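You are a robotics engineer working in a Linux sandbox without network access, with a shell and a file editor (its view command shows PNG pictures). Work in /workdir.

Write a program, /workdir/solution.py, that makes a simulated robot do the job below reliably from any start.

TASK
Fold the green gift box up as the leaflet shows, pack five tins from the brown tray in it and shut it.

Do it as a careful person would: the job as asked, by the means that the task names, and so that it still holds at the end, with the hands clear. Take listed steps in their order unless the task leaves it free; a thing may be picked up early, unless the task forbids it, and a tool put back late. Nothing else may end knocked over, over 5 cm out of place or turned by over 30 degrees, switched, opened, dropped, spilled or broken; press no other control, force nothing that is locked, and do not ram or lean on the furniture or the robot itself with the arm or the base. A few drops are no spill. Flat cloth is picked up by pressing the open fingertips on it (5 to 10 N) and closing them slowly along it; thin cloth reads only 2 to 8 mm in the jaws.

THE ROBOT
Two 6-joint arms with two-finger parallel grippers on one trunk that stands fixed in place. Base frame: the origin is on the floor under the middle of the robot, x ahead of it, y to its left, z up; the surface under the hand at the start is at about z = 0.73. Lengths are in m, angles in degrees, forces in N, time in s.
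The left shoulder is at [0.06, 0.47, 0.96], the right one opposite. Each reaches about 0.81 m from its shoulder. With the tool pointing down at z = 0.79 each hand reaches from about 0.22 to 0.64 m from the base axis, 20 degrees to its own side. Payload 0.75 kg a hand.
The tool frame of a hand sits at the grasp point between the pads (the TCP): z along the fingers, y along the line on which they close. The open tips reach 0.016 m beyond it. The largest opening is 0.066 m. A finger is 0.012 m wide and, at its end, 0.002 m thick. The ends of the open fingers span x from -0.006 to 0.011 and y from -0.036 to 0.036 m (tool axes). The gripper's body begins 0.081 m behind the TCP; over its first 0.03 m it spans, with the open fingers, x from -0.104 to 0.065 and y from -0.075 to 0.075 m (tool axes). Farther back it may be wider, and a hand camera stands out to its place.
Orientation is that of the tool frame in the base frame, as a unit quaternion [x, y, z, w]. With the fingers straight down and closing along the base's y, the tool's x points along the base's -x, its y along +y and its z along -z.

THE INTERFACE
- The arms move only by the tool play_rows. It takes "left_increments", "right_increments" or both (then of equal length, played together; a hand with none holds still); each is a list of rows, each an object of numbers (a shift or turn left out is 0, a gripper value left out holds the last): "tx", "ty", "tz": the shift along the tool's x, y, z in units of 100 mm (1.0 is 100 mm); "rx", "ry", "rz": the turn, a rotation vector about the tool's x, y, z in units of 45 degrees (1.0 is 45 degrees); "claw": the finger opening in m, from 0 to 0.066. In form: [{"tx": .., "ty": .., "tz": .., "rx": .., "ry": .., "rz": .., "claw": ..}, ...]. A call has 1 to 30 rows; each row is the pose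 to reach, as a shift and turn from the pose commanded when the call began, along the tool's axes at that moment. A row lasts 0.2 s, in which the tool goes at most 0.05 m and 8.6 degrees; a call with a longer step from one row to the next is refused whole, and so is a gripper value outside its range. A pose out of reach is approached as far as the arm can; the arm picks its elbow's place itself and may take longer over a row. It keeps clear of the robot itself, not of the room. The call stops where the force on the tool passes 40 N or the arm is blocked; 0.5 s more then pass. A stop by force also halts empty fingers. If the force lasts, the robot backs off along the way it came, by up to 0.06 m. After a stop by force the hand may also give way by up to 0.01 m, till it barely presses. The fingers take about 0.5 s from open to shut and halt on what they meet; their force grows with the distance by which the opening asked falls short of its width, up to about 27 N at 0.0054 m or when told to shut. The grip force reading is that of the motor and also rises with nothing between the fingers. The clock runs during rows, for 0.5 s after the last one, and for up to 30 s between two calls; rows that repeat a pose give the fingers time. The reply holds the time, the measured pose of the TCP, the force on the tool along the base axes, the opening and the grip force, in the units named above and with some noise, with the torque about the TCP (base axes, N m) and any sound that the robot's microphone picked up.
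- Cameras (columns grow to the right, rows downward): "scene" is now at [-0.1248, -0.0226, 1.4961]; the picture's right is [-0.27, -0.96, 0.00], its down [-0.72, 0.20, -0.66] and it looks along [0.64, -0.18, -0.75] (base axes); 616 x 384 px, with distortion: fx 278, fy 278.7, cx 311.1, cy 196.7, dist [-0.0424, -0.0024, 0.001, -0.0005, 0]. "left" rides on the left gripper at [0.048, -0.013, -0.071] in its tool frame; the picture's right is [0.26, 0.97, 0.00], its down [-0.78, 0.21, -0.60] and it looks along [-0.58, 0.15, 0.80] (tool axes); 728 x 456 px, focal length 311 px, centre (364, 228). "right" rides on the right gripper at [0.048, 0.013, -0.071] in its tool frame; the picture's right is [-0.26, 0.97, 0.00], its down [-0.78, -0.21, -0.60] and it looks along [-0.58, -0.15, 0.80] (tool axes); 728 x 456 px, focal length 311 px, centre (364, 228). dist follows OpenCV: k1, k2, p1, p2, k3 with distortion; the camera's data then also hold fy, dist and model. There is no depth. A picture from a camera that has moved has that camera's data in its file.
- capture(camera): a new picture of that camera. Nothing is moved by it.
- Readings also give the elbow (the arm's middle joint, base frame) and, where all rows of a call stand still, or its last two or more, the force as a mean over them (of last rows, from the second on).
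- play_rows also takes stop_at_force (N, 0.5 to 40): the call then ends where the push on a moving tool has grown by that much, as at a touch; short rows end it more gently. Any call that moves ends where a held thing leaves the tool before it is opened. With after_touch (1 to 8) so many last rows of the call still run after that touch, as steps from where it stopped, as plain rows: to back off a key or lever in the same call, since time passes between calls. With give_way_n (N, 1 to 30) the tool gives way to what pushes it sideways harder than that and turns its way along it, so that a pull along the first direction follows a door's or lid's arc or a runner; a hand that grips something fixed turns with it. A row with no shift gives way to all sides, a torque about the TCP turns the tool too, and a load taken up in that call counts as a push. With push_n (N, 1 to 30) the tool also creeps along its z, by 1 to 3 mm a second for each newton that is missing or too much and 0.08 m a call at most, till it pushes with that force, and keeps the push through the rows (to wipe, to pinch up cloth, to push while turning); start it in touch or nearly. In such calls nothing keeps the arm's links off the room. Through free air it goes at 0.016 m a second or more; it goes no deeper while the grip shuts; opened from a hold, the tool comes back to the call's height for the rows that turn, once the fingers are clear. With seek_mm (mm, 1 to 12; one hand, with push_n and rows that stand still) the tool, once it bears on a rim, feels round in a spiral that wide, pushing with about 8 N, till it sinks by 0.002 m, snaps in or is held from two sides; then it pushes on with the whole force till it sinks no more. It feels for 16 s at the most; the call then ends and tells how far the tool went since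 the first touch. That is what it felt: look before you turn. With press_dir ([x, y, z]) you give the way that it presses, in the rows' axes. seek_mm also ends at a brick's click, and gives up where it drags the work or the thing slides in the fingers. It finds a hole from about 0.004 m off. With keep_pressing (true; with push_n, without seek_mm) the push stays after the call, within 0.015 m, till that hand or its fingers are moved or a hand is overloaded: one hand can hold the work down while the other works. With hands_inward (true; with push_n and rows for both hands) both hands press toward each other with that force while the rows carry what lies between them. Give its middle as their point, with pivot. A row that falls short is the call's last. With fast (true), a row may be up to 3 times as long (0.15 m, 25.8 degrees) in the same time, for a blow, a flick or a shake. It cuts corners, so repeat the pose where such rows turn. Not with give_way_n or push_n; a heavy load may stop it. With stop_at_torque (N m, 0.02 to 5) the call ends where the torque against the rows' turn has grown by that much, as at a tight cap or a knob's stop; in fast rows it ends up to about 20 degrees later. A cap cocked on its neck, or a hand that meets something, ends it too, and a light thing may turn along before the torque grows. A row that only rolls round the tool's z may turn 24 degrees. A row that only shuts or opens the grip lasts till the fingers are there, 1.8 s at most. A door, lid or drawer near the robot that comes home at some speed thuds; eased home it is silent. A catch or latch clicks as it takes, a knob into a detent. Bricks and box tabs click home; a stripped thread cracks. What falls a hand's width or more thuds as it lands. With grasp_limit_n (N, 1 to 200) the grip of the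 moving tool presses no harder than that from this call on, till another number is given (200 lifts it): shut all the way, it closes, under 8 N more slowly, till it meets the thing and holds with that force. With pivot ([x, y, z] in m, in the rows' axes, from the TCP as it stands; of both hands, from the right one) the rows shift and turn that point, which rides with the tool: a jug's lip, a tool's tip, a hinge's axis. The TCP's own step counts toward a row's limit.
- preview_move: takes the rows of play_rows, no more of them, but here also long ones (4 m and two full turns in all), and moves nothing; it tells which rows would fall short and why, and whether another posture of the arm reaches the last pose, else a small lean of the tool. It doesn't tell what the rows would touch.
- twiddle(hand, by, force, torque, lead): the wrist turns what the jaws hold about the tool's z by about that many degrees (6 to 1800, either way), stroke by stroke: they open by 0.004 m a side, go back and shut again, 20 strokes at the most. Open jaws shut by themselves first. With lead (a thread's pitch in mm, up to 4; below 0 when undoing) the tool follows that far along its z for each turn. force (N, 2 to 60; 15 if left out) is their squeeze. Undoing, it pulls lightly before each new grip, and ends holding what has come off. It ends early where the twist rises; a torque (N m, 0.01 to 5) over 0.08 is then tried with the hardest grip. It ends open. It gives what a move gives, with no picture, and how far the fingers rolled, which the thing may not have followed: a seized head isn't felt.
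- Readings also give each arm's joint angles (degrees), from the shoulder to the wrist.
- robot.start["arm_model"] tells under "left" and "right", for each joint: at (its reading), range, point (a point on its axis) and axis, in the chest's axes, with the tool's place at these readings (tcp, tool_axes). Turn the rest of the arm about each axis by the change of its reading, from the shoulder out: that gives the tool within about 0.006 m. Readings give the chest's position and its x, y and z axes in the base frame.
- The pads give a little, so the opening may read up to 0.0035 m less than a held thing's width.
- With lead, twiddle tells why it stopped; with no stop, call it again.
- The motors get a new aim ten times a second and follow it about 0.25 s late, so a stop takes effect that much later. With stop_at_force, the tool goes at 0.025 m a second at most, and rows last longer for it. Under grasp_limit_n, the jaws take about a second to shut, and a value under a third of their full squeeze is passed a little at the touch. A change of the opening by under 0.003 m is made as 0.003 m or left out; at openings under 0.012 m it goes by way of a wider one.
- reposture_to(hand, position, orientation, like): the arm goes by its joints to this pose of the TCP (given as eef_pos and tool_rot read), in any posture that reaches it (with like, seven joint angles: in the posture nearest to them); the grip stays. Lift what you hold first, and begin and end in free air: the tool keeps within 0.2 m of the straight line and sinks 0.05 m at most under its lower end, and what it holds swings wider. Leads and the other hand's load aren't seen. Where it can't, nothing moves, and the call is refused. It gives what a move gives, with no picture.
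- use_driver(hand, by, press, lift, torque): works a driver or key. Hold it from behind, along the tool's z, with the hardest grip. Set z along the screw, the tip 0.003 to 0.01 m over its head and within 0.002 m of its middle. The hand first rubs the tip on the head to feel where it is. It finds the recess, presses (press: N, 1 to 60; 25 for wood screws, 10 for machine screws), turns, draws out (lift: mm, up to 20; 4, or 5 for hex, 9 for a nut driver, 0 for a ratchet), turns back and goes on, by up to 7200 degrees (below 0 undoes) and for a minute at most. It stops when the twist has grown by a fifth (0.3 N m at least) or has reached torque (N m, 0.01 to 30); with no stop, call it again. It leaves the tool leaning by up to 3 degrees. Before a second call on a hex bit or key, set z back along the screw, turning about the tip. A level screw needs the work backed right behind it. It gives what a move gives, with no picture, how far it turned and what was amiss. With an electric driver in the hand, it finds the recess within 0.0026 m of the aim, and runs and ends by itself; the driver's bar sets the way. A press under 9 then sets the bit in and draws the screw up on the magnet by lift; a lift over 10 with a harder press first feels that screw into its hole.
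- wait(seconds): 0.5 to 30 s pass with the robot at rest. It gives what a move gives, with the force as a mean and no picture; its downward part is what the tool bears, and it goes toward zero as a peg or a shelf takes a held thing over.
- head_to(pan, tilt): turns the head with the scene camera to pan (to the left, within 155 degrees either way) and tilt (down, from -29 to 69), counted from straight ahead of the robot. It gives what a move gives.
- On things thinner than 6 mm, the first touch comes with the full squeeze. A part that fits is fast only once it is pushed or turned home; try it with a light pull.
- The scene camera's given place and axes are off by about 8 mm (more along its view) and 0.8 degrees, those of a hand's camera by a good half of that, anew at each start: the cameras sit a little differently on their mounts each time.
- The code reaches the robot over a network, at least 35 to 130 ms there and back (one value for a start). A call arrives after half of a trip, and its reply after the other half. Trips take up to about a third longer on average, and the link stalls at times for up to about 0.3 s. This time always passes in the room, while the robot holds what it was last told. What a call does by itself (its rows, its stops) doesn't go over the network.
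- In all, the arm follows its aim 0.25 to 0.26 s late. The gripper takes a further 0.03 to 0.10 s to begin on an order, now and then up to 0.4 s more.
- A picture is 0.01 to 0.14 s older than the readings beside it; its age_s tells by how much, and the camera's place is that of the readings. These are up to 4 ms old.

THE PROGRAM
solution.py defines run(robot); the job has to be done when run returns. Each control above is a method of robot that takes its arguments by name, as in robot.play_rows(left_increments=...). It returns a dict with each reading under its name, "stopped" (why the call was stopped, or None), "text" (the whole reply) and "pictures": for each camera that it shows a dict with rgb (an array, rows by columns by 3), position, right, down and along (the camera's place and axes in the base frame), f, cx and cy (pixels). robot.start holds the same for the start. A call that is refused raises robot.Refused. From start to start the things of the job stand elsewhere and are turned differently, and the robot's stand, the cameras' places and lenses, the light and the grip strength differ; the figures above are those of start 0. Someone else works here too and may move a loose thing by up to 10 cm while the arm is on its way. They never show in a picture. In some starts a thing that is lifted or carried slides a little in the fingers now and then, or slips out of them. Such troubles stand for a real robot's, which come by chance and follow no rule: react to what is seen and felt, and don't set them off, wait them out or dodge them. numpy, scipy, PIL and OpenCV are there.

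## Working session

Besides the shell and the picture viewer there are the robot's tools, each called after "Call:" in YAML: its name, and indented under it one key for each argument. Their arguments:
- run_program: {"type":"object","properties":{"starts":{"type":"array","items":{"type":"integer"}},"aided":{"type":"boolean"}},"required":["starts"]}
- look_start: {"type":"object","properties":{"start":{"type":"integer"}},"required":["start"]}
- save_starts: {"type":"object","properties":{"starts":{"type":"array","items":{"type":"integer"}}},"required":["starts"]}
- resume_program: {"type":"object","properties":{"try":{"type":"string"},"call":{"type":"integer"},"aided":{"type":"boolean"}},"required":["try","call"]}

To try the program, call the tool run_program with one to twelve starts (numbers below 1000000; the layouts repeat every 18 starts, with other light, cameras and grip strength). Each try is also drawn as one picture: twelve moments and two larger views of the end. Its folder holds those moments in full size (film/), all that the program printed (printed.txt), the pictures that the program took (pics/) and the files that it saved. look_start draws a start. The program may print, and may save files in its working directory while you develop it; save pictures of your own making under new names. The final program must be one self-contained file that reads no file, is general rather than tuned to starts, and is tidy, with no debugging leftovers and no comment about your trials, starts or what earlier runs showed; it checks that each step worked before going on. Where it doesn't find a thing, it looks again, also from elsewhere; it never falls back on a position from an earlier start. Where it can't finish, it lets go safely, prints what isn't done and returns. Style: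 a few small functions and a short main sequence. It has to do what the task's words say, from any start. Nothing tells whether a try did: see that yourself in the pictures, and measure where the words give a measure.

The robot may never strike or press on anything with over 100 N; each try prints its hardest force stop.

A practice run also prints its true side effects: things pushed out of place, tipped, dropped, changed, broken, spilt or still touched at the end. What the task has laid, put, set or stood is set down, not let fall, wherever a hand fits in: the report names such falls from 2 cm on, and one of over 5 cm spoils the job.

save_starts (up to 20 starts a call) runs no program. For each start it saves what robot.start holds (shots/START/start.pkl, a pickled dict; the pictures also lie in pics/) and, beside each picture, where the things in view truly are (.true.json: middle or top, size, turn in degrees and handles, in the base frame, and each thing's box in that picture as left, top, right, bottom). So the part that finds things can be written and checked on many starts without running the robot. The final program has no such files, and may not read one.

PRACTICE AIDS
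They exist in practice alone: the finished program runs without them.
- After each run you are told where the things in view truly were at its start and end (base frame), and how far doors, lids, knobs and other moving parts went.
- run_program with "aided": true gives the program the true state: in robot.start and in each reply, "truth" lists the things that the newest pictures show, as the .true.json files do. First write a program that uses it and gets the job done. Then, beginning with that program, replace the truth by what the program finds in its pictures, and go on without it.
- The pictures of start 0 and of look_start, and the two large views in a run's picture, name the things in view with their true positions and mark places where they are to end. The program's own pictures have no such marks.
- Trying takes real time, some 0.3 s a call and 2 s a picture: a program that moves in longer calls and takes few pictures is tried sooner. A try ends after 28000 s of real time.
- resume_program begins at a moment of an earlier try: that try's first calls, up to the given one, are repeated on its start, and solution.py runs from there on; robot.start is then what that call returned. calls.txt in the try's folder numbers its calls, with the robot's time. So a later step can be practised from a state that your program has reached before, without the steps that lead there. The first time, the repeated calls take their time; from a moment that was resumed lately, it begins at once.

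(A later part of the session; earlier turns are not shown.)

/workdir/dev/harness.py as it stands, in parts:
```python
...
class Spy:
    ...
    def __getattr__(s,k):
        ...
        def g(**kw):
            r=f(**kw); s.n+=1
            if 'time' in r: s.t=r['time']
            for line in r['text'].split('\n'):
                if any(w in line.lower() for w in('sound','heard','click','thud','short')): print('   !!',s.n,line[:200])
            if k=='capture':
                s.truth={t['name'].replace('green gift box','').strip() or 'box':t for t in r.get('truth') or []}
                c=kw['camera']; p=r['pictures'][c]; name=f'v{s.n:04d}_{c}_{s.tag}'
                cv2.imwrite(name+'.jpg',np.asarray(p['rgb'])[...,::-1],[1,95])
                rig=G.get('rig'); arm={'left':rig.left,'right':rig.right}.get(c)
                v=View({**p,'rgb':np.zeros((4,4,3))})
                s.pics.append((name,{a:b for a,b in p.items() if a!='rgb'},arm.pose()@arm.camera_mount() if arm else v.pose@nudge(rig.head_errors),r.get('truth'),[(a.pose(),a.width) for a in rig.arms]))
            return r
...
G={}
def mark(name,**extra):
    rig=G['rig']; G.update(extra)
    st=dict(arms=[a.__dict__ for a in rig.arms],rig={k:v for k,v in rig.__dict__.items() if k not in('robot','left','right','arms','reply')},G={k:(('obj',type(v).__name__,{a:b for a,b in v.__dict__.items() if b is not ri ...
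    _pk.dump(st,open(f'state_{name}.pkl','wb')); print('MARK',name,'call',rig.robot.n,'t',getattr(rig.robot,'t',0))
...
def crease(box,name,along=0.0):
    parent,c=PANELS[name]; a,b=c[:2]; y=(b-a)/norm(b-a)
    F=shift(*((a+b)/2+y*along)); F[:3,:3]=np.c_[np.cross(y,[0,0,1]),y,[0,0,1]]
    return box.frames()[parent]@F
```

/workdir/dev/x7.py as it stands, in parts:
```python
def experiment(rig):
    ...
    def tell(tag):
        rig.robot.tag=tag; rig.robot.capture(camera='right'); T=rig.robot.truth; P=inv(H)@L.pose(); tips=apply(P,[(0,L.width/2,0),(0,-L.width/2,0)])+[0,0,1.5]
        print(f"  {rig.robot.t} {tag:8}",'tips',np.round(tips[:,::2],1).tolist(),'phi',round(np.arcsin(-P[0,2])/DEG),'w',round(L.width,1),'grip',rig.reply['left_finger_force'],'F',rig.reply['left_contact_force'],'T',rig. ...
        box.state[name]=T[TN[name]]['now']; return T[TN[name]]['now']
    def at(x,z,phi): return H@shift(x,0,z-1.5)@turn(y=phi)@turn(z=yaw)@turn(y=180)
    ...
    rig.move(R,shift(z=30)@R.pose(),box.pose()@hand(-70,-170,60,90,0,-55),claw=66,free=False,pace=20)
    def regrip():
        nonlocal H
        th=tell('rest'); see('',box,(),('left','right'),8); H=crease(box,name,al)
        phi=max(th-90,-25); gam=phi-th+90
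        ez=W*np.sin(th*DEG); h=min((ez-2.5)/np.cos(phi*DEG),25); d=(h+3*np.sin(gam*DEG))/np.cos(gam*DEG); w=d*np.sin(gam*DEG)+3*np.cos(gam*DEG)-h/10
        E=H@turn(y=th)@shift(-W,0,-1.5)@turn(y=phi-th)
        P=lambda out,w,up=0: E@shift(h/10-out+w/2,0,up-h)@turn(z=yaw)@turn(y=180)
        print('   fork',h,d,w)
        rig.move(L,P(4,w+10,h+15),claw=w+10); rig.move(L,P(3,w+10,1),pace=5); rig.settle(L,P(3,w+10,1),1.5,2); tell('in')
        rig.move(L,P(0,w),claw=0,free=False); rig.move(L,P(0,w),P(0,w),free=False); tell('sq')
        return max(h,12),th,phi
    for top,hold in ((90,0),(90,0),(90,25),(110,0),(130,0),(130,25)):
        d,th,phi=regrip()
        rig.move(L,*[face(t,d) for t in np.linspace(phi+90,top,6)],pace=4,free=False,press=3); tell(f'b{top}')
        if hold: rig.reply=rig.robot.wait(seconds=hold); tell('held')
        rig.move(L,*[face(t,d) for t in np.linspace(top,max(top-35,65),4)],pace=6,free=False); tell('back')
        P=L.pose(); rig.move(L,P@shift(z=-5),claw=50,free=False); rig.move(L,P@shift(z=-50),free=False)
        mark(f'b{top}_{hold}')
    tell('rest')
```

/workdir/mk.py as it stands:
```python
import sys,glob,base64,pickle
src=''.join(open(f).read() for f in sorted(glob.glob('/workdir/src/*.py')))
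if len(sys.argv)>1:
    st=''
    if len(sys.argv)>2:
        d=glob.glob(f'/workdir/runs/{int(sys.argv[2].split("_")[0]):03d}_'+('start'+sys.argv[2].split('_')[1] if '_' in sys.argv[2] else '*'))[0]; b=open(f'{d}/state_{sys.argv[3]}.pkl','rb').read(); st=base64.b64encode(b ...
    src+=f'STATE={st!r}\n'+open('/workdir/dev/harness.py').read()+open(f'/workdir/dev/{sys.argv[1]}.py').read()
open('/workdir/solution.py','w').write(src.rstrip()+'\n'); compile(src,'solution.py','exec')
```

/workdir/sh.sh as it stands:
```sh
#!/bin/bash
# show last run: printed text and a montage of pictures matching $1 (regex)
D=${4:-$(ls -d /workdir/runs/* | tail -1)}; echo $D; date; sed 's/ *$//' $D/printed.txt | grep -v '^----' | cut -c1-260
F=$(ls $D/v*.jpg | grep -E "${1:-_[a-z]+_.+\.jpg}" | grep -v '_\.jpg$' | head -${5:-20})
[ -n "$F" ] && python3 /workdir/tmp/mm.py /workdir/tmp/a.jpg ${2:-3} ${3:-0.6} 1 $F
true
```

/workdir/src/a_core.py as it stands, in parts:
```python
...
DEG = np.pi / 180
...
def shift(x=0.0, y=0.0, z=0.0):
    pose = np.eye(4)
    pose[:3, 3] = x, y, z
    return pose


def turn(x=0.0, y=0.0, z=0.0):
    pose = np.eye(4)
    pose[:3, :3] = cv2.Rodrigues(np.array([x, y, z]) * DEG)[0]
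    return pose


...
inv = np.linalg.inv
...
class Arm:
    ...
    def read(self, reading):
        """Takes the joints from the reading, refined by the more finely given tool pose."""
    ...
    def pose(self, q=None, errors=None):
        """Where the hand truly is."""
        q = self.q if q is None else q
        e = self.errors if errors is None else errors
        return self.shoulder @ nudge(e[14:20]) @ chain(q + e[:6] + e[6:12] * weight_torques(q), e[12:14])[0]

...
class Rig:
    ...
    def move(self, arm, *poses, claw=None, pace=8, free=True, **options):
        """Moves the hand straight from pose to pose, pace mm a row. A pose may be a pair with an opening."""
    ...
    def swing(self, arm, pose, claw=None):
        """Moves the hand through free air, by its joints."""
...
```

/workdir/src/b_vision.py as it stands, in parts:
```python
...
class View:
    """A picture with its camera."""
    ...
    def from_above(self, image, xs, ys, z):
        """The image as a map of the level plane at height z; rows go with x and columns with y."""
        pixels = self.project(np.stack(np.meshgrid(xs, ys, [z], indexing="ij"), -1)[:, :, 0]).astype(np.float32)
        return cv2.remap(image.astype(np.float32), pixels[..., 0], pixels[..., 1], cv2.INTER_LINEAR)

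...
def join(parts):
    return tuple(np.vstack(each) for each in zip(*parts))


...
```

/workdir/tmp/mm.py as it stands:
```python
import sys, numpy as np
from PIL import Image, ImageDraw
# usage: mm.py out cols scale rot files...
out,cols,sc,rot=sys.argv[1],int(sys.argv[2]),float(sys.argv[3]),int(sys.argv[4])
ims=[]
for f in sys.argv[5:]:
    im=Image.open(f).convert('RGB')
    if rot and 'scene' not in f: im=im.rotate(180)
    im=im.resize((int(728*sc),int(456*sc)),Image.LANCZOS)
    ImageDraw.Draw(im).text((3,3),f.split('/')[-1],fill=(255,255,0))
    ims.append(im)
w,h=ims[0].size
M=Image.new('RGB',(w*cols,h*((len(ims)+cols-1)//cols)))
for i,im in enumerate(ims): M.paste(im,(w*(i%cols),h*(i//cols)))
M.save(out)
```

```bash
cd /workdir && ./sh.sh . 4 0.5 "" 12
```

```text
/workdir/runs/019_start15
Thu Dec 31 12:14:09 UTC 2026
  129.6 rest     tips [[-52.7, 66.2], [-4.2, 79.1]] phi -15 w 50.2 grip 0.1 F [0.0, -0.2, -7.3] T [-0.15, -0.06] ang 19.5 [0.393, 0.155, 0.732] 0
92       est [388.5 153.5  -4.3] near side=20/20(98) 619
   fork 15.473153527593567 25.128651841476103 18.47843465271208
Traceback (most recent call last):
  File "solution.py", line 624, in run
    try: experiment(rig)
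  File "solution.py", line 668, in experiment
    d,th,phi=regrip()
  File "solution.py", line 664, in regrip
    rig.move(L,P(4,w+10,h+15),claw=w+10); rig.move(L,P(3,w+10,1),pace=5); rig.settle(L,P(3,w+10,1),1.5,2); tell('in')
  File "solution.py", line 240, in move
    raise Failed(f"the {arm.name} hand cannot reach {pose[:3, 3].round()}")
<run_path>.Failed: the left hand cannot reach [263. 208. 765.]
                                                                                                                                                                                                                                                                    
```

```bash
cd /workdir && python3 - <<'E'
s=open('dev/x7.py').read()
s=s.replace("    def regrip():","    yaw=-90; al=0; H=crease(box,name,al); rig.swing(L,at(-30,80,-15))\n    def regrip():")
open('dev/x7.py','w').write(s)
E
python3 mk.py x7 18 h60
```

```text
resume 018_start15 87
```

Call:
resume_program:
  try: "018_start15"
  call: 87
  aided: true

```text
start 15: the program ran to its end; ended at 311 s after 112 calls; force stops 0; side effects: none; picture: runs/020_start15/film.png
truly, at the start (base frame, m): green gift box middle [0.392, 0.157, 0.731], turned -4.0 degrees; tin middle [0.371, -0.242, 0.749], turned 58.0 degrees; green gift box inside top [0.392, 0.159, 0.733], turned -4.0 degrees; tin middle [0.374, -0.171, 0.749], turned 83.0 degrees; tin middle [0.435, -0.209, 0.749], turned 33.0 degrees; tin middle [0.311, -0.203, 0.749], turned 108.0 degrees; tin middle [0.432, -0.281, 0.749], turned 8.0 degrees; brown tray middle [0.388, -0.216, 0.737], turned 58.0 degrees; green gift box front wall middle [0.383, 0.041, 0.731], turned to -0.0 degrees (shut 90.0, open 0.0); green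 gift box wall top middle [0.381, 0.012, 0.731], turned to -0.0 degrees (shut 90.0, open 0.0); green gift box left front ear middle [0.272, 0.048, 0.731], turned to -0.0 degrees (shut 90.0, open 0.0); green gift box inner wall middle [0.379, -0.015, 0.731], turned to 0.0 degrees (shut 90.0, open 0.0); green gift box left side middle [0.28, 0.165, 0.731], turned to 0.0 degrees (shut 90.0, open 0.0); green gift box right front ear middle [0.495, 0.032, 0.731], turned to -0.0 degrees (shut 90.0, open 0.0); green gift box right side middle [0.503, 0.149, 0.731], turned to 0.0 degrees (shut 90.0, open 0.0); green gift box back wall middle [0.4, 0.274, 0.731], turned to -0.0 degrees (shut 90.0, open 0.0)
truly, at the end (base frame, m): green gift box middle [0.392, 0.155, 0.732], turned -5.0 degrees; tin middle [0.371, -0.242, 0.749], turned 58.0 degrees; green gift box inside top [0.392, 0.156, 0.733], turned -5.0 degrees; tin middle [0.374, -0.171, 0.749], turned 83.0 degrees; tin middle [0.435, -0.209, 0.749], turned 33.0 degrees; tin middle [0.311, -0.203, 0.749], turned 108.0 degrees; tin middle [0.432, -0.281, 0.749], turned 8.0 degrees; green gift box inner wall middle [0.377, -0.018, 0.732], turned to -0.0 degrees (shut 90.0, open 0.0); green gift box left front ear middle [0.272, 0.047, 0.74], turned to 0.0 degrees (shut 90.0, open 0.0); green gift box wall top middle [0.38, 0.01, 0.732], turned to -0.0 degrees (shut 90.0, open 0.0); green gift box front wall middle [0.382, 0.038, 0.732], turned to 0.0 degrees (shut 90.0, open 0.0); green gift box left side middle [0.282, 0.164, 0.74], turned to 19.5 degrees (shut 90.0, open 0.0); green gift box right front ear middle [0.493, 0.028, 0.732], turned to 0.0 degrees (shut 90.0, open 0.0); green gift box left back ear middle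 [0.293, 0.28, 0.74], turned to 0.0 degrees (shut 90.0, open 0.0); brown tray middle [0.388, -0.216, 0.737], turned 58.0 degrees; green gift box back wall middle [0.402, 0.271, 0.732], turned to -0.0 degrees (shut 90.0, open 0.0)
truly, parts that move: green gift box front wall turns from 90 (shut) to 0 (open) degrees: -0 at the start, -0 to -0 on the way, 0 at the end; green gift box wall top turns from 90 (shut) to 0 (open) degrees: -0 at the start, -0 to -0 on the way, -0 at the end; green gift box left front ear turns from 90 (shut) to 0 (open) degrees: -0 at the start, -0 to -0 on the way, 0 at the end; green gift box inner wall turns from 90 (shut) to 0 (open) degrees: 0 at the start, 0 to 0 on the way, -0 at the end; green gift box left side turns from 90 (shut) to 0 (open) degrees: 0 at the start, 0 to 45.3 on the way, 19.5 at the end; green gift box right front ear turns from 90 (shut) to 0 (open) degrees: -0 at the start, -0 to -0 on the way, 0 at the end; green gift box right side turns from 90 (shut) to 0 (open) degrees: 0 at the start, 0 to 0 on the way, 0 at the end; green gift box back wall turns from 90 (shut) to 0 (open) degrees: -0 at the start, -0 to -0 on the way, -0 at the end
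208
  269.2 in       tips [[-31.6, 55.3], [-58.3, 45.2]] phi -21 w 28.6 grip 0.0 F [1.1, -5.6, -1.5] T [0.02, -0.04] ang 19.5 [0.392, 0.155, 0.732] 0
  271.0 sq       tips [[-46.3, 49.8], [-46.3, 49.8]] phi -21 w 0.0 grip 24.2 F [0.1, -0.7, 0.7] T [-0.12, -0.02] ang 19.5 [0.392, 0.155, 0.732] 0
  278.9 b130     tips [[6.6, 64.3], [6.6, 64.3]] phi 44 w 0.0 grip 24.3 F [-10.6, 7.7, 2.7] T [-0.01, -0.22] ang 19.5 [0.392, 0.155, 0.732] 0
  304.5 held     tips [[6.6, 64.3], [6.6, 64.3]] phi 44 w 0.0 grip 24.3 F [-4.5, 3.9, 2.1] T [0.02, -0.18] ang 19.5 [0.392, 0.155, 0.732] 0
  307.2 back     tips [[-10.7, 76.9], [-10.7, 76.9]] phi 9 w 0.0 grip 23.6 F [7.3, -8.7, -3.9] T [0.06, 0.18] ang 19.5 [0.392, 0.155, 0.732] 0
MARK b130_25 call 198 t 311.0
  311.0 rest     tips [[15.6, 162.4], [-32.9, 173.7]] phi 13 w 49.9 grip 0.1 F [0.3, -0.4, -6.7] T [-0.23, -0.04] ang 19.5 [0.392, 0.155, 0.732] 0
                                                                                                                                                                                                                                                                                                                                                                                                                                                                                                                                                                                                                                                                                                                                                                                                                                                                                                                                                                                                                                                                                                                                                                                                                                                                                                                                                                                                                                                                                                                                                              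                                                                                                  .
```

```bash
cd /workdir && ./sh.sh . 4 0.5 "" 12
```

```text
/workdir/runs/020_start15
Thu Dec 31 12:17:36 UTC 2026
  135.6 rest     tips [[-3.8, 88.0], [-52.3, 75.3]] phi -15 w 50.2 grip 0.1 F [-3.0, 6.4, 1.3] T [-0.08, -0.09] ang 19.5 [0.392, 0.155, 0.732] 0
93       est [388.  153.3  -4.4] near side=20/20(91) 561
   fork 15.473153527593567 25.128651841476103 18.47843465271208
   !! 94 left hand out of reach, approached as far as the arm can: row 5 (row 5: the arm would meet the robot's body; short by 0.008 m and 2.0 degrees)
   !! 95 left hand out of reach, approached as far as the arm can: row 1 (row 1: the arm would meet the robot's body; short by 0.007 m and 1.0 degrees)
   !! 96 left hand out of reach, approached as far as the arm can: row 1 (row 1: the arm would meet the robot's body; short by 0.007 m and 1.0 degrees)
  140.1 in       tips [[-23.7, 55.9], [-50.0, 45.6]] phi -21 w 28.2 grip 0.0 F [0.5, -1.3, 2.9] T [0.18, 0.04] ang 19.5 [0.392, 0.155, 0.732] 0
  142.4 sq       tips [[-36.7, 50.1], [-36.7, 50.1]] phi -22 w 0.0 grip 23.0 F [1.0, 0.2, 4.0] T [-0.03, 0.04] ang 19.5 [0.392, 0.155, 0.732] 0
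  146.7 b90      tips [[-4.0, 75.8], [-4.0, 75.8]] phi 4 w 0.0 grip 23.2 F [-5.8, 7.1, 1.6] T [-0.14, -0.16] ang 19.5 [0.392, 0.155, 0.732] 0
  148.8 back     tips [[-19.0, 72.3], [-19.0, 72.3]] phi -21 w 0.0 grip 23.3 F [2.4, -5.6, -0.5] T [0.18, 0.09] ang 19.5 [0.392, 0.155, 0.732] 0
MARK b90_0 call 107 t 152.4
  152.4 rest     tips [[-8.8, 171.5], [-55.7, 156.1]] phi -18 w 49.4 grip 0.0 F [0.8, 0.3, -6.4] T [-0.18, -0.1] ang 19.5 [0.392, 0.155, 0.732] 0
110       est [388.1 153.4  -4.4] near side=19/20(97) 645
   fork 15.473153527593567 25.128651841476103 18.47843465271208
  159.4 in       tips [[-27.3, 54.5], [-53.9, 44.2]] phi -21 w 28.6 grip 0.1 F [2.5, -4.1, 0.6] T [0.04, -0.01] ang 19.5 [0.392, 0.155, 0.732] 0
  161.7 sq       tips [[-41.0, 49.0], [-41.0, 49.0]] phi -21 w 0.0 grip 24.3 F [0.7, -2.5, 1.1] T [0.2, -0.07] ang 19.5 [0.392, 0.155, 0.732] 0
  166.0 b90      tips [[-9.8, 74.5], [-9.8, 74.5]] phi 4 w 0.0 grip 23.3 F [-6.1, 6.4, 1.7] T [-0.14, -0.18] ang 19.5 [0.392, 0.155, 0.732] 0
  168.1 back     tips [[-23.2, 71.7], [-23.2, 71.7]] phi -21 w 0.0 grip 23.8 F [2.5, -5.5, 0.5] T [0.14, 0.03] ang 19.5 [0.392, 0.155, 0.732] 0
MARK b90_0 call 124 t 171.7
  171.7 rest     tips [[-16.5, 170.4], [-64.0, 155.3]] phi -18 w 49.8 grip 0.1 F [0.9, 0.0, -5.9] T [-0.15, -0.11] ang 19.5 [0.392, 0.155, 0.732] 0
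127       est [388.1 152.8  -4.4] near side=20/20(95) 596
   fork 15.473153527593567 25.128651841476103 18.47843465271208
  178.6 in       tips [[-27.9, 54.5], [-54.8, 44.2]] phi -21 w 28.8 grip 0.1 F [-1.7, 6.2, 0.7] T [0.16, -0.08] ang 19.5 [0.392, 0.155, 0.732] 0
  180.5 sq       tips [[-42.5, 49.4], [-42.5, 49.4]] phi -21 w 0.0 grip 24.2 F [1.2, -3.3, 2.2] T [0.19, -0.09] ang 19.5 [0.392, 0.155, 0.732] 0
  184.8 b90      tips [[-11.8, 74.6], [-11.8, 74.6]] phi 4 w 0.0 grip 24.0 F [-6.1, 6.8, 2.2] T [-0.08, -0.19] ang 19.5 [0.392, 0.155, 0.732] 0
  210.4 held     tips [[-11.8, 74.6], [-11.8, 74.6]] phi 4 w 0.0 grip 24.1 F [-0.9, 1.8, 1.3] T [-0.02, -0.09] ang 19.5 [0.392, 0.155, 0.732] 0
  212.4 back     tips [[-24.5, 70.7], [-24.5, 70.7]] phi -21 w 0.0 grip 23.8 F [2.2, -5.1, -0.4] T [0.19, 0.02] ang 19.5 [0.392, 0.155, 0.732] 0
MARK b90_25 call 143 t 216.1
  216.1 rest     tips [[-18.8, 168.4], [-66.3, 153.4]] phi -17 w 49.8 grip 0.1 F [0.6, 0.0, -7.3] T [-0.21, -0.11] ang 19.5 [0.392, 0.155, 0.732] 0
146       est [387.9 153.   -4.4] near side=20/20(96) 624
   fork 15.473153527593567 25.128651841476103 18.47843465271208
  223.0 in       tips [[-27.6, 55.1], [-54.5, 44.7]] phi -21 w 28.8 grip 0.1 F [-1.4, 2.8, 2.2] T [0.2, -0.06] ang 19.5 [0.392, 0.155, 0.732] 0
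  225.4 sq       tips [[-43.3, 49.0], [-43.3, 49.0]] phi -21 w 0.0 grip 24.3 F [0.1, 0.4, 1.2] T [-0.16, -0.01] ang 19.5 [0.392, 0.155, 0.732] 0
  230.9 b110     tips [[-0.9, 72.3], [-0.9, 72.3]] phi 24 w 0.0 grip 24.5 F [-7.8, 6.9, 1.7] T [-0.09, -0.22] ang 19.5 [0.392, 0.155, 0.732] 0
  233.6 back     tips [[-18.3, 77.9], [-18.3, 77.9]] phi -11 w 0.0 grip 23.9 F [5.3, -8.5, -3.7] T [0.11, 0.1] ang 19.5 [0.392, 0.155, 0.732] 0
MARK b110_0 call 160 t 237.6
  237.6 rest     tips [[-5.7, 172.4], [-55.0, 165.8]] phi -8 w 49.8 grip 0.1 F [0.2, 0.0, -6.4] T [-0.2, -0.16] ang 19.5 [0.392, 0.155, 0.732] 0
163       est [387.8 153.7  -4.3] near side=20/20(103) 653
   fork 15.473153527593567 25.128651841476103 18.47843465271208
  245.0 in       tips [[-29.1, 56.0], [-56.0, 45.7]] phi -21 w 28.8 grip 0.0 F [1.8, -2.7, 1.2] T [-0.05, -0.03] ang 19.5 [0.392, 0.155, 0.732] 0
  247.3 sq       tips [[-44.0, 50.1], [-44.0, 50.1]] phi -21 w 0.0 grip 23.9 F [1.1, -2.6, 4.0] T [0.17, 0.03] ang 19.5 [0.392, 0.155, 0.732] 0
  255.2 b130     tips [[8.9, 65.5], [8.9, 65.5]] phi 44 w 0.0 grip 23.6 F [-10.3, 8.3, 2.3] T [-0.04, -0.2] ang 19.5 [0.392, 0.155, 0.732] 0
  257.9 back     tips [[-8.4, 78.3], [-8.4, 78.3]] phi 9 w 0.0 grip 24.1 F [7.3, -9.0, -4.2] T [0.07, 0.18] ang 19.5 [0.392, 0.155, 0.732] 0
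MARK b130_0 call 178 t 261.7
  261.7 rest     tips [[18.8, 164.8], [-29.5, 176.1]] phi 13 w 49.6 grip 0.1 F [-0.9, -0.1, -6.2] T [-0.19, -0.07] ang 19.5 [0.392, 0.155, 0.732] 0
181       est [387.8 153.6  -4.4] near side=19/20(105) 612
   fork 15.473153527593567 25.128651841476103 18.47843465271208
  269.2 in       tips [[-31.6, 55.3], [-58.3, 45.2]] phi -21 w 28.6 grip 0.0 F [1.1, -5.6, -1.5] T [0.02, -0.04] ang 19.5 [0.392, 0.155, 0.732] 0
  271.0 sq       tips [[-46.3, 49.8], [-46.3, 49.8]] phi -21 w 0.0 grip 24.2 F [0.1, -0.7, 0.7] T [-0.12, -0.02] ang 19.5 [0.392, 0.155, 0.732] 0
  278.9 b130     tips [[6.6, 64.3], [6.6, 64.3]] phi 44 w 0.0 grip 24.3 F [-10.6, 7.7, 2.7] T [-0.01, -0.22] ang 19.5 [0.392, 0.155, 0.732] 0
  304.5 held     tips [[6.6, 64.3], [6.6, 64.3]] phi 44 w 0.0 grip 24.3 F [-4.5, 3.9, 2.1] T [0.02, -0.18] ang 19.5 [0.392, 0.155, 0.732] 0
  307.2 back     tips [[-10.7, 76.9], [-10.7, 76.9]] phi 9 w 0.0 grip 23.6 F [7.3, -8.7, -3.9] T [0.06, 0.18] ang 19.5 [0.392, 0.155, 0.732] 0
MARK b130_25 call 198 t 311.0
  311.0 rest     tips [[15.6, 162.4], [-32.9, 173.7]] phi 13 w 49.9 grip 0.1 F [0.3, -0.4, -6.7] T [-0.23, -0.04] ang 19.5 [0.392, 0.155, 0.732] 0
                                                                                                                                                                                                                                                                    
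```

```bash
cd /workdir && python3 - <<'E'
s=open('dev/x7.py').read()
s=s.replace("phi=max(th-90,-25)","phi=max(th-90,-8 if th<25 else -13)").replace("np.cos(phi*DEG),25)","np.cos(phi*DEG),22)")
s=s.replace("""        return max(h,12),th,phi
""","""        th=box.state[name]; P=inv(H@turn(y=th))@L.pose(); print('   in wall',P[:3,3]); assert L.width>1
        return P,th
""")
s=s[:s.index("    for top,hold")]+"""    for top,hold in ((70,0),(90,0),(90,0),(90,25),(110,0),(130,0),(130,25)):
        P,th=regrip()
        rig.move(L,*[H@turn(y=t)@P for t in np.linspace(th,top,6)],pace=5,free=False,press=3); tell(f'b{top}')
        if hold: rig.reply=rig.robot.wait(seconds=hold); tell('held')
        rig.move(L,*[H@turn(y=t)@P for t in np.linspace(top,top-30,3)],pace=6,free=False); tell('back')
        P=L.pose(); rig.move(L,P@shift(z=-5),claw=60,free=False); rig.move(L,P@shift(z=-50),free=False)
        mark(f'b{top}_{hold}')
    tell('rest')
"""
open('dev/x7.py','w').write(s)
s=open('dev/harness.py').read()
s=s.replace("print('   !!',s.n,line[:200])","print('   !!',s.n,line[:200])\n                if 'out of reach' in line and G.get('strict',1): raise RuntimeError(line)")
open('dev/harness.py','w').write(s)
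E
python3 mk.py x7 18 h60
```

```text
resume 018_start15 87
```

Call:
resume_program:
  try: "018_start15"
  call: 87
  aided: true

```text
start 15: the program ran to its end; ended at 304 s after 122 calls; force stops 0; side effects: none; picture: runs/021_start15/film.png
truly, at the start (base frame, m): green gift box middle [0.392, 0.157, 0.731], turned -4.0 degrees; tin middle [0.371, -0.242, 0.749], turned 58.0 degrees; green gift box inside top [0.392, 0.159, 0.733], turned -4.0 degrees; tin middle [0.374, -0.171, 0.749], turned 83.0 degrees; tin middle [0.435, -0.209, 0.749], turned 33.0 degrees; tin middle [0.311, -0.203, 0.749], turned 108.0 degrees; tin middle [0.432, -0.281, 0.749], turned 8.0 degrees; brown tray middle [0.388, -0.216, 0.737], turned 58.0 degrees; green gift box front wall middle [0.383, 0.041, 0.731], turned to -0.0 degrees (shut 90.0, open 0.0); green gift box wall top middle [0.381, 0.012, 0.731], turned to -0.0 degrees (shut 90.0, open 0.0); green gift box left front ear middle [0.272, 0.048, 0.731], turned to -0.0 degrees (shut 90.0, open 0.0); green gift box inner wall middle [0.379, -0.015, 0.731], turned to 0.0 degrees (shut 90.0, open 0.0); green gift box left side middle [0.28, 0.165, 0.731], turned to 0.0 degrees (shut 90.0, open 0.0); green gift box right front ear middle [0.495, 0.032, 0.731], turned to -0.0 degrees (shut 90.0, open 0.0); green gift box right side middle [0.503, 0.149, 0.731], turned to 0.0 degrees (shut 90.0, open 0.0); green gift box back wall middle [0.4, 0.274, 0.731], turned to -0.0 degrees (shut 90.0, open 0.0)
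truly, at the end (base frame, m): green gift box middle [0.391, 0.148, 0.732], turned -1.0 degrees; tin middle [0.371, -0.242, 0.749], turned 58.0 degrees; green gift box inside top [0.391, 0.15, 0.733], turned -1.0 degrees; tin middle [0.374, -0.171, 0.749], turned 83.0 degrees; tin middle [0.435, -0.209, 0.749], turned 33.0 degrees; tin middle [0.311, -0.203, 0.749], turned 108.0 degrees; green gift box left side middle [0.3, 0.149, 0.756], turned to 79.2 degrees (shut 90.0, open 0.0); green gift box left front ear middle [0.298, 0.032, 0.756], turned to -0.3 degrees (shut 90.0, open 0.0); green gift box inner wall middle [0.389, -0.025, 0.732], turned to -0.0 degrees (shut 90.0, open 0.0); green gift box wall top middle [0.389, 0.003, 0.732], turned to -0.0 degrees (shut 90.0, open 0.0); green gift box front wall middle [0.389, 0.031, 0.732], turned to 0.3 degrees (shut 90.0, open 0.0); green gift box left back ear middle [0.302, 0.266, 0.756], turned to 0.0 degrees (shut 90.0, open 0.0); green gift box back wall middle [0.393, 0.265, 0.732], turned to 0.0 degrees (shut 90.0, open 0.0); green gift box right side middle [0.503, 0.147, 0.732], turned to 0.2 degrees (shut 90.0, open 0.0); green gift box right front ear middle [0.501, 0.029, 0.732], turned to 0.4 degrees (shut 90.0, open 0.0); brown tray middle [0.388, -0.216, 0.737], turned 58.0 degrees
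truly, parts that move: green gift box front wall turns from 90 (shut) to 0 (open) degrees: -0 at the start, -0 to 0.3 on the way, 0.3 at the end; green gift box wall top turns from 90 (shut) to 0 (open) degrees: -0 at the start, -0 to -0 on the way, -0 at the end; green gift box left front ear turns from 90 (shut) to 0 (open) degrees: -0 at the start, -0.3 to -0 on the way, -0.3 at the end; green gift box inner wall turns from 90 (shut) to 0 (open) degrees: 0 at the start, 0 to 0 on the way, -0 at the end; green gift box left side turns from 90 (shut) to 0 (open) degrees: 0 at the start, 0 to 133.2 on the way, 79.2 at the end; green gift box right front ear turns from 90 (shut) to 0 (open) degrees: -0 at the start, -0 to 0.4 on the way, 0.4 at the end; green gift box right side turns from 90 (shut) to 0 (open) degrees: 0 at the start, 0 to 0.2 on the way, 0.2 at the end; green gift box back wall turns from 90 (shut) to 0 (open) degrees: -0 at the start, -0.1 to 1.3 on the way, 0 at the end
[-1.5, 29.4], [-15.0, 26.3]] phi -13 w 13.9 grip 0.0 F [-0.3, -0.5, 2.7] T [-0.08, -0.08] ang 69.4 [0.392, 0.147, 0.732] 0
  268.9 sq       tips [[-5.9, 28.4], [-7.8, 28.0]] phi -13 w 2.0 grip 30.7 F [1.9, -0.3, 7.0] T [0.12, -0.16] ang 74.7 [0.392, 0.148, 0.731] 0
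   in wall [-27.6  -0.8   0.4]
  272.8 b130     tips [[18.5, 21.6], [17.1, 22.9]] phi 42 w 1.9 grip 30.8 F [-6.4, 5.8, 12.3] T [-0.11, -0.06] ang 132.4 [0.39, 0.147, 0.731] 0
  298.4 held     tips [[18.5, 21.6], [17.1, 22.9]] phi 42 w 1.9 grip 31.2 F [-1.4, 0.5, 11.8] T [-0.01, 0.1] ang 133.2 [0.39, 0.147, 0.731] 0
  300.9 back     tips [[7.2, 28.6], [5.3, 29.0]] phi 12 w 1.9 grip 30.6 F [7.1, -7.4, -2.9] T [0.21, 0.22] ang 102.1 [0.391, 0.148, 0.731] 0
MARK b130_25 call 208 t 304.0
  304.0 rest     tips [[46.9, 68.2], [-11.8, 80.7]] phi 12 w 60.0 grip 0.0 F [-0.4, 0.1, -6.4] T [-0.21, -0.1] ang 79.2 [0.391, 0.148, 0.732] 0
                                                                                                                                                                                                                                                                                                                                                                                                                                                                                                                                                                                                                                                                                                                                                                                                                                                                                                                                                                                                                                                                                                                                                                                                                                                                                                                                                                                                                                                                                                                                                                                                                                                                .
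```

```bash
cd /workdir && ./sh.sh . 4 0.5 "" 12
```

```text
/workdir/runs/021_start15
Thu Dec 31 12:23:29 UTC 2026
  135.6 rest     tips [[-3.8, 88.0], [-52.3, 75.3]] phi -15 w 50.2 grip 0.1 F [-3.0, 6.4, 1.3] T [-0.08, -0.09] ang 19.5 [0.392, 0.155, 0.732] 0
93       est [388.  153.3  -4.4] near side=20/20(91) 561
   fork 14.161255901033549 36.43170313541479 32.284435601847655
  141.6 in       tips [[-4.3, 10.3], [-46.1, 4.4]] phi -8 w 42.2 grip 0.1 F [-0.4, 0.1, 3.4] T [0.05, -0.05] ang 19.5 [0.392, 0.155, 0.732] 0
  143.9 sq       tips [[-14.2, 11.5], [-36.3, 8.4]] phi -8 w 22.3 grip 30.7 F [-0.3, 1.0, 13.6] T [0.25, -0.41] ang 22.9 [0.399, 0.154, 0.731] 0
   in wall [-26.6  -2.4  -2. ]
  148.2 b70      tips [[3.3, 30.1], [-9.4, 40.0]] phi 38 w 16.1 grip 31.5 F [-5.1, 6.9, 21.9] T [-0.18, -0.54] ang 77.7 [0.4, 0.152, 0.731] 0
  150.7 back     tips [[-6.1, 32.4], [-15.4, 33.7]] phi 8 w 9.4 grip 31.3 F [2.7, 1.7, 17.6] T [0.34, -0.13] ang 62.9 [0.4, 0.152, 0.731] 0
MARK b70_0 call 107 t 153.9
  153.9 rest     tips [[27.2, 79.1], [-31.7, 87.3]] phi 8 w 59.5 grip 0.0 F [-0.5, 0.6, -6.8] T [-0.21, -0.09] ang 39.6 [0.401, 0.152, 0.732] 0
110       est [396.8 149.5  -3.1] near side=40/40(105) 455
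   fork 22 29.987020509660645 18.39663562446081
  160.1 in       tips [[-7.0, 18.5], [-34.8, 12.1]] phi -13 w 28.6 grip 0.2 F [0.9, -0.6, 4.0] T [0.22, 0.04] ang 39.6 [0.401, 0.152, 0.732] 0
  162.5 sq       tips [[-6.4, 24.4], [-9.9, 23.5]] phi -14 w 3.6 grip 30.9 F [4.2, 2.7, 20.0] T [0.27, -0.56] ang 66.2 [0.403, 0.152, 0.731] 0
   in wall [-23.9  -0.2   1.6]
  165.9 b90      tips [[4.4, 26.0], [2.5, 26.3]] phi 9 w 1.9 grip 30.7 F [-5.1, 6.8, 6.7] T [-0.45, -0.39] ang 97.6 [0.401, 0.151, 0.732] 0
  168.4 back     tips [[-7.8, 26.9], [-9.5, 26.2]] phi -20 w 1.9 grip 31.7 F [4.7, -8.4, -3.8] T [0.43, -0.04] ang 69.1 [0.4, 0.15, 0.733] 1
MARK b90_0 call 124 t 171.7
  171.7 rest     tips [[4.4, 85.4], [-51.4, 64.6]] phi -21 w 59.6 grip 0.1 F [4.8, -7.8, -6.2] T [-0.2, -0.04] ang 48.9 [0.4, 0.15, 0.732] 0
127       est [396.5 146.5  -2.4] near side=49/49(103) 532
   fork 22 26.54157417215462 12.947777379404055
  175.6 in       tips [[-7.8, 22.4], [-29.8, 17.3]] phi -13 w 22.6 grip 0.1 F [-4.2, 6.1, 4.1] T [0.17, 0.06] ang 48.9 [0.4, 0.15, 0.732] 0
  177.9 sq       tips [[-8.7, 25.8], [-11.4, 25.1]] phi -14 w 2.8 grip 31.1 F [4.3, 0.0, 14.4] T [0.3, -0.31] ang 69.6 [0.4, 0.15, 0.731] 0
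   in wall [-26.   -0.9  -1.1]
  181.2 b90      tips [[-0.9, 26.9], [-2.8, 27.1]] phi 6 w 1.9 grip 31.0 F [-5.2, 5.7, 4.3] T [-0.25, -0.38] ang 95.3 [0.396, 0.15, 0.731] 0
  183.6 back     tips [[-11.7, 25.7], [-13.4, 25.0]] phi -23 w 1.9 grip 31.1 F [0.1, -0.1, 6.2] T [0.32, -0.08] ang 66.4 [0.397, 0.147, 0.732] 0
MARK b90_0 call 139 t 186.8
  186.8 rest     tips [[-1.8, 84.5], [-56.8, 60.7]] phi -23 w 59.9 grip 0.1 F [3.5, -6.7, -5.9] T [-0.2, 0.02] ang 50.7 [0.397, 0.147, 0.732] 0
142       est [392.8 144.4  -2. ] near side=52/51(102) 532
   fork 22 26.02294109738425 12.019474791915847
  190.4 in       tips [[-6.5, 24.1], [-27.8, 19.2]] phi -13 w 21.8 grip 0.0 F [-4.1, 5.3, 4.5] T [0.21, 0.07] ang 50.7 [0.397, 0.147, 0.732] 0
  192.2 sq       tips [[-6.9, 26.3], [-9.2, 25.8]] phi -14 w 2.4 grip 30.5 F [4.2, 0.0, 14.0] T [0.28, -0.27] ang 71.3 [0.397, 0.148, 0.731] 0
   in wall [-25.8  -0.4   0.2]
  194.4 b90      tips [[1.6, 27.6], [-0.3, 27.8]] phi 5 w 1.9 grip 30.5 F [-5.1, 6.6, 5.9] T [-0.13, -0.28] ang 93.9 [0.395, 0.147, 0.731] 0
  220.1 held     tips [[1.6, 27.6], [-0.3, 27.8]] phi 5 w 1.9 grip 30.1 F [-2.7, 3.8, 6.7] T [-0.02, -0.17] ang 94.4 [0.396, 0.147, 0.731] 0
  222.6 back     tips [[-11.7, 27.7], [-13.4, 26.9]] phi -25 w 1.9 grip 30.5 F [0.9, -1.8, 2.8] T [0.01, 0.05] ang 64.8 [0.395, 0.145, 0.734] 1
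MARK b90_25 call 156 t 225.9
  225.9 rest     tips [[-3.9, 88.6], [-58.1, 63.9]] phi -25 w 59.6 grip 0.1 F [2.5, -6.9, -5.8] T [-0.16, -0.01] ang 53.5 [0.395, 0.145, 0.732] 0
159       est [390.9 142.7  -1.7] near side=54/54(104) 538
   fork 22 25.29414141415817 10.637195561314453
  231.6 in       tips [[-6.3, 24.7], [-26.4, 20.1]] phi -13 w 20.6 grip 0.0 F [1.0, -1.3, 3.9] T [0.18, 0.07] ang 53.5 [0.395, 0.145, 0.732] 0
  233.9 sq       tips [[-9.5, 26.5], [-12.2, 25.9]] phi -14 w 2.8 grip 30.7 F [4.1, -3.4, 10.6] T [0.27, -0.25] ang 70.0 [0.393, 0.146, 0.731] 0
   in wall [-26.9  -2.   -1.7]
  238.0 b110     tips [[7.9, 25.4], [6.2, 26.2]] phi 27 w 1.9 grip 30.8 F [-8.2, 7.2, 7.9] T [0.05, -0.27] ang 115.9 [0.39, 0.145, 0.731] 0
  240.6 back     tips [[-3.7, 28.9], [-5.6, 28.8]] phi -3 w 1.9 grip 31.4 F [6.8, -8.1, -4.9] T [0.29, 0.09] ang 86.1 [0.391, 0.145, 0.732] 1
MARK b110_0 call 173 t 243.8
  243.8 rest     tips [[23.2, 80.4], [-36.5, 77.4]] phi -3 w 59.8 grip 0.1 F [1.0, -0.3, -6.2] T [-0.15, -0.15] ang 61.1 [0.391, 0.145, 0.732] 0
176       est [387.3 142.7  -1.1] near side=62/61(104) 491
   fork 22 23.729746689132444 7.1862067913716965
  249.8 in       tips [[-5.4, 26.6], [-21.9, 22.9]] phi -13 w 16.9 grip 0.0 F [-2.9, 4.5, 1.4] T [0.23, -0.01] ang 61.1 [0.391, 0.145, 0.732] 0
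  252.1 sq       tips [[-7.7, 27.5], [-9.6, 27.1]] phi -14 w 1.9 grip 30.6 F [2.9, -2.2, 10.6] T [0.33, -0.12] ang 74.8 [0.389, 0.146, 0.731] 0
   in wall [-27.2  -0.2  -1.6]
  256.2 b130     tips [[15.9, 20.9], [14.5, 22.2]] phi 42 w 1.9 grip 30.6 F [-9.4, 8.8, 12.1] T [-0.31, -0.01] ang 132.5 [0.388, 0.146, 0.732] 0
  258.7 back     tips [[6.0, 28.6], [4.2, 29.0]] phi 12 w 1.9 grip 30.5 F [8.0, -8.5, -3.7] T [0.23, 0.14] ang 101.3 [0.391, 0.147, 0.732] 0
MARK b130_0 call 190 t 261.8
  261.8 rest     tips [[45.2, 69.1], [-13.1, 81.1]] phi 12 w 59.6 grip 0.0 F [-1.0, -0.2, -6.3] T [-0.2, -0.07] ang 69.4 [0.392, 0.147, 0.732] 0
193       est [387.2 145.1  -0.3] near side=70/69(102) 500
   fork 22 22.595256290158364 3.762013654625508
  267.0 in       tips [[-1.5, 29.4], [-15.0, 26.3]] phi -13 w 13.9 grip 0.0 F [-0.3, -0.5, 2.7] T [-0.08, -0.08] ang 69.4 [0.392, 0.147, 0.732] 0
  268.9 sq       tips [[-5.9, 28.4], [-7.8, 28.0]] phi -13 w 2.0 grip 30.7 F [1.9, -0.3, 7.0] T [0.12, -0.16] ang 74.7 [0.392, 0.148, 0.731] 0
   in wall [-27.6  -0.8   0.4]
  272.8 b130     tips [[18.5, 21.6], [17.1, 22.9]] phi 42 w 1.9 grip 30.8 F [-6.4, 5.8, 12.3] T [-0.11, -0.06] ang 132.4 [0.39, 0.147, 0.731] 0
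  298.4 held     tips [[18.5, 21.6], [17.1, 22.9]] phi 42 w 1.9 grip 31.2 F [-1.4, 0.5, 11.8] T [-0.01, 0.1] ang 133.2 [0.39, 0.147, 0.731] 0
  300.9 back     tips [[7.2, 28.6], [5.3, 29.0]] phi 12 w 1.9 grip 30.6 F [7.1, -7.4, -2.9] T [0.21, 0.22] ang 102.1 [0.391, 0.148, 0.731] 0
MARK b130_25 call 208 t 304.0
  304.0 rest     tips [[46.9, 68.2], [-11.8, 80.7]] phi 12 w 60.0 grip 0.0 F [-0.4, 0.1, -6.4] T [-0.21, -0.1] ang 79.2 [0.391, 0.148, 0.732] 0
                                                                                                                                                                                                                                                                    
```

```bash
cd /workdir && cat dev/util.py tmp/mm.py; python3 - <<'E'
import json,glob
for s in range(18):
    seen={}
    for f in glob.glob(f'shots/{s}/pics/*.true.json'):
        for t in json.load(open(f))['things']: seen.setdefault(t['name'],t)
    print(s,*[f"{k.split()[-1]} {[round(c*1000) for c in t['centre'][:2]]} {t.get('yaw','')}" for k,t in sorted(seen.items()) if not k.startswith('green gift box ') and k!='tin'],sep=' | ')
E
ls runs/021_start15/film
```

```text
import pickle, json, numpy as np, cv2
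def true_pose(s):
    T={}
    for c in ('scene','left','right'):
        for t in json.load(open(f'/workdir/shots/{s}/pics/000_{c}.true.json'))['things']: T[t['name']]=t
    c=np.array(T['green gift box']['centre'][:2])
    P=[np.array(T[n][k][:2])-c for n in T if n.replace('green gift box ','') in('front wall','wall top','inner wall','lid','lid flap','back wall') for k in ('centre','pivot')]
    w,V=np.linalg.eigh(np.array(P).T@np.array(P)); v=V[:,1]*np.sign(V[1,1]); u=np.array([v[1],-v[0]])
    return c,np.arctan2(u[1],u[0])
def proj(pic,P):
    d=np.asarray(P)-pic['position']
    z=d@pic['along']; x=d@pic['right']/z; y=d@pic['down']/z
    if 'dist' in pic:
        k1,k2,p1,p2,k3=pic['dist']; r=x*x+y*y; g=1+k1*r+k2*r*r+k3*r**3
        x,y=x*g+2*p1*x*y+p2*(r+2*x*x), y*g+p1*(r+2*y*y)+2*p2*x*y
    o=np.stack([pic['f']*x+pic['cx'],pic.get('fy',pic['f'])*y+pic['cy']],-1)
    o[z<0.01]=-1e4
    return o
def rect(pic,c,a,res=0.0005,z=0.733):
    V,U=np.meshgrid(np.arange(0.40,-0.24,-res),np.arange(0.18,-0.18,-res))
    P=np.stack([c[0]+U*np.cos(a)-V*np.sin(a),c[1]+U*np.sin(a)+V*np.cos(a),U*0+z],-1)
    q=proj(pic,P).astype(np.float32)
    return cv2.remap(pic['rgb'],q[...,0],q[...,1],cv2.INTER_CUBIC)
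import sys, numpy as np
from PIL import Image, ImageDraw
# usage: mm.py out cols scale rot files...
out,cols,sc,rot=sys.argv[1],int(sys.argv[2]),float(sys.argv[3]),int(sys.argv[4])
ims=[]
for f in sys.argv[5:]:
    im=Image.open(f).convert('RGB')
    if rot and 'scene' not in f: im=im.rotate(180)
    im=im.resize((int(728*sc),int(456*sc)),Image.LANCZOS)
    ImageDraw.Draw(im).text((3,3),f.split('/')[-1],fill=(255,255,0))
    ims.append(im)
w,h=ims[0].size
M=Image.new('RGB',(w*cols,h*((len(ims)+cols-1)//cols)))
for i,im in enumerate(ims): M.paste(im,(w*(i%cols),h*(i//cols)))
M.save(out)
0 | tray [385, -144] 96.0 | leaflet [621, 148] -93.0 | box [358, 210] -11.0
1 | tray [430, -138] -122.0 | box [382, 290] -17.0
2 | tray [317, -154] 63.0 | box [305, 266] 18.0
3 | tray [433, -276] 127.0 | box [410, 59] -3.0
4 | tray [390, -150] 170.0 | box [402, 280] 21.0
5 | tray [409, -63] -30.0 | box [356, 345] 27.0
6 | tray [322, -229] 93.0 | box [412, 57] 32.0
7 | tray [437, -56] 97.0 | box [421, 257] -15.0
8 | tray [308, -293] -17.0 | box [388, 129] 12.0
9 | tray [374, -103] -22.0 | box [327, 263] 4.0
10 | tray [426, -218] -116.0 | box [364, 171] 5.0
11 | tray [488, -126] -104.0 | box [406, 291] 0.0
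12 | tray [379, -133] 50.0 | box [374, 223] -5.0
13 | tray [533, -287] -39.0 | box [448, 116] -19.0
14 | tray [385, -236] -9.0 | box [340, 113] 22.0
15 | tray [388, -216] 58.0 | box [392, 157] -4.0
16 | tray [383, -203] -34.0 | leaflet [619, 173] -94.0 | box [363, 128] 2.0
17 | tray [381, -170] -96.0 | box [473, 271] 22.0
00_124s.png
01_136s.png
02_151s.png
03_159s.png
04_168s.png
05_178s.png
06_220s.png
07_233s.png
08_246s.png
09_259s.png
10_298s.png
11_304s.png
```

View /workdir/runs/021_start15/film.png

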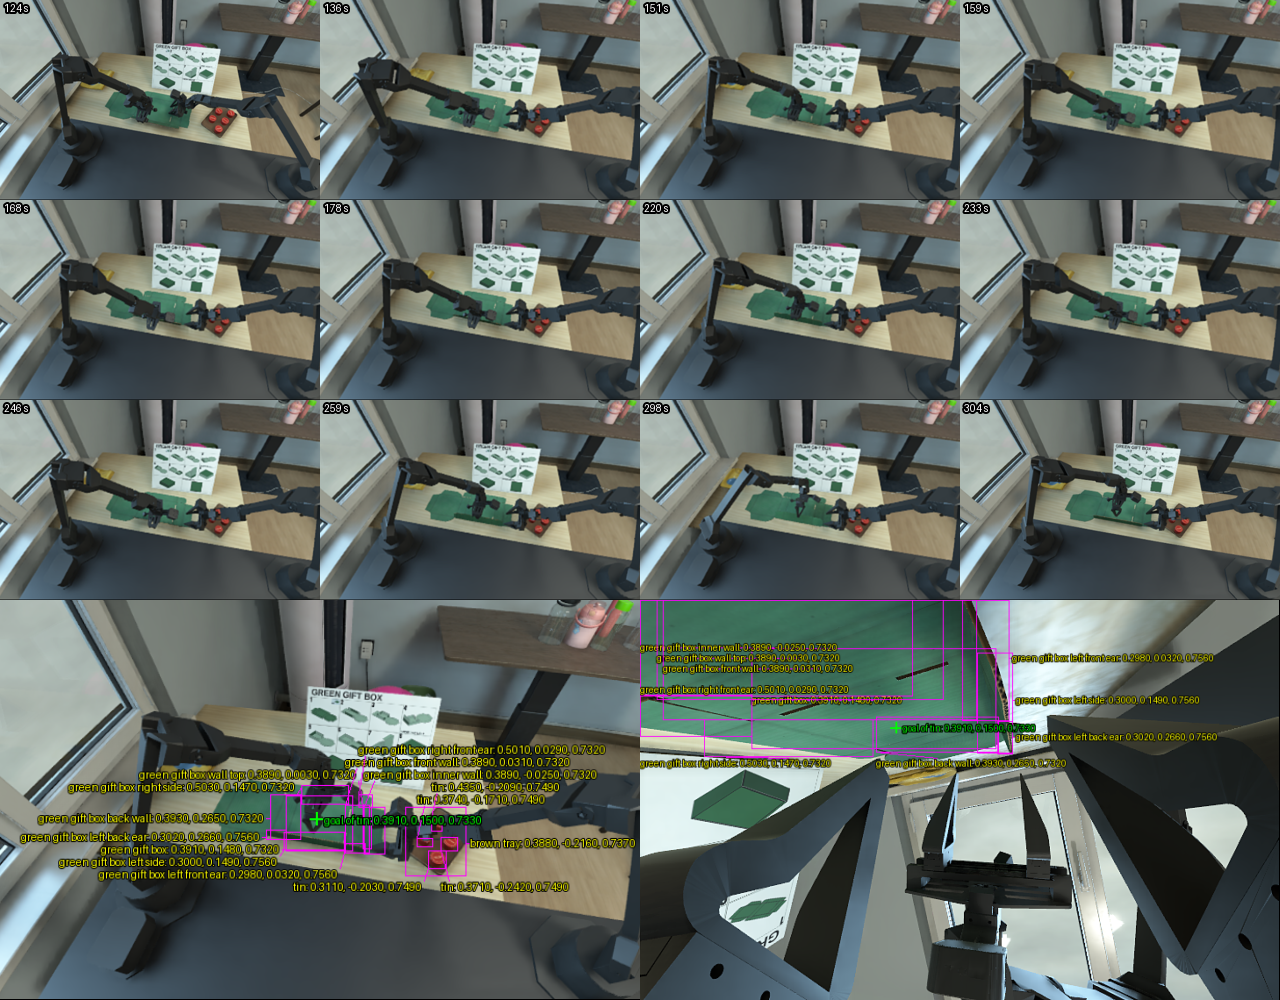

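```bash
cd /workdir && cat > dev/lib.py <<'E'
import glob,pickle,json
exec(''.join(open(f).read() for f in sorted(glob.glob('/workdir/src/*.py'))))
np.set_printoptions(suppress=True,linewidth=200,precision=1)
def start(s): return pickle.load(open(f'/workdir/shots/{s}/start.pkl','rb'))
def things(s):
    T={}
    for f in glob.glob(f'/workdir/shots/{s}/pics/*.true.json'):
        for t in json.load(open(f))['things']:
            if t['name']=='tin': T.setdefault('tins',set()).add(tuple(t['centre']))
            else: T.setdefault(t['name'],t)
    return T
E
cat > tmp/t.py <<'E'
exec(open('/workdir/dev/lib.py').read())
ims=[]
for s in range(18):
    v=View(start(s)['pictures']['scene'])
    im=v.from_above(v.rgb,np.arange(800,0,-4.),np.arange(800,-600,-4.),730).astype(np.uint8).copy()
    for x in range(0,800,200): cv2.line(im,(0,(800-x)//4),(8,(800-x)//4),(255,0,0))
    cv2.line(im,(200,190),(200,200),(255,0,0))
    cv2.putText(im,str(s),(5,195),0,0.5,(255,255,0)); ims.append(im)
ims+= [ims[0]*0]*2
cv2.imwrite('/workdir/tmp/a.jpg',np.vstack([np.hstack(ims[i:i+4]) for i in range(0,20,4)])[...,::-1])
E
python3 tmp/t.py
```

```text
(no output)
```

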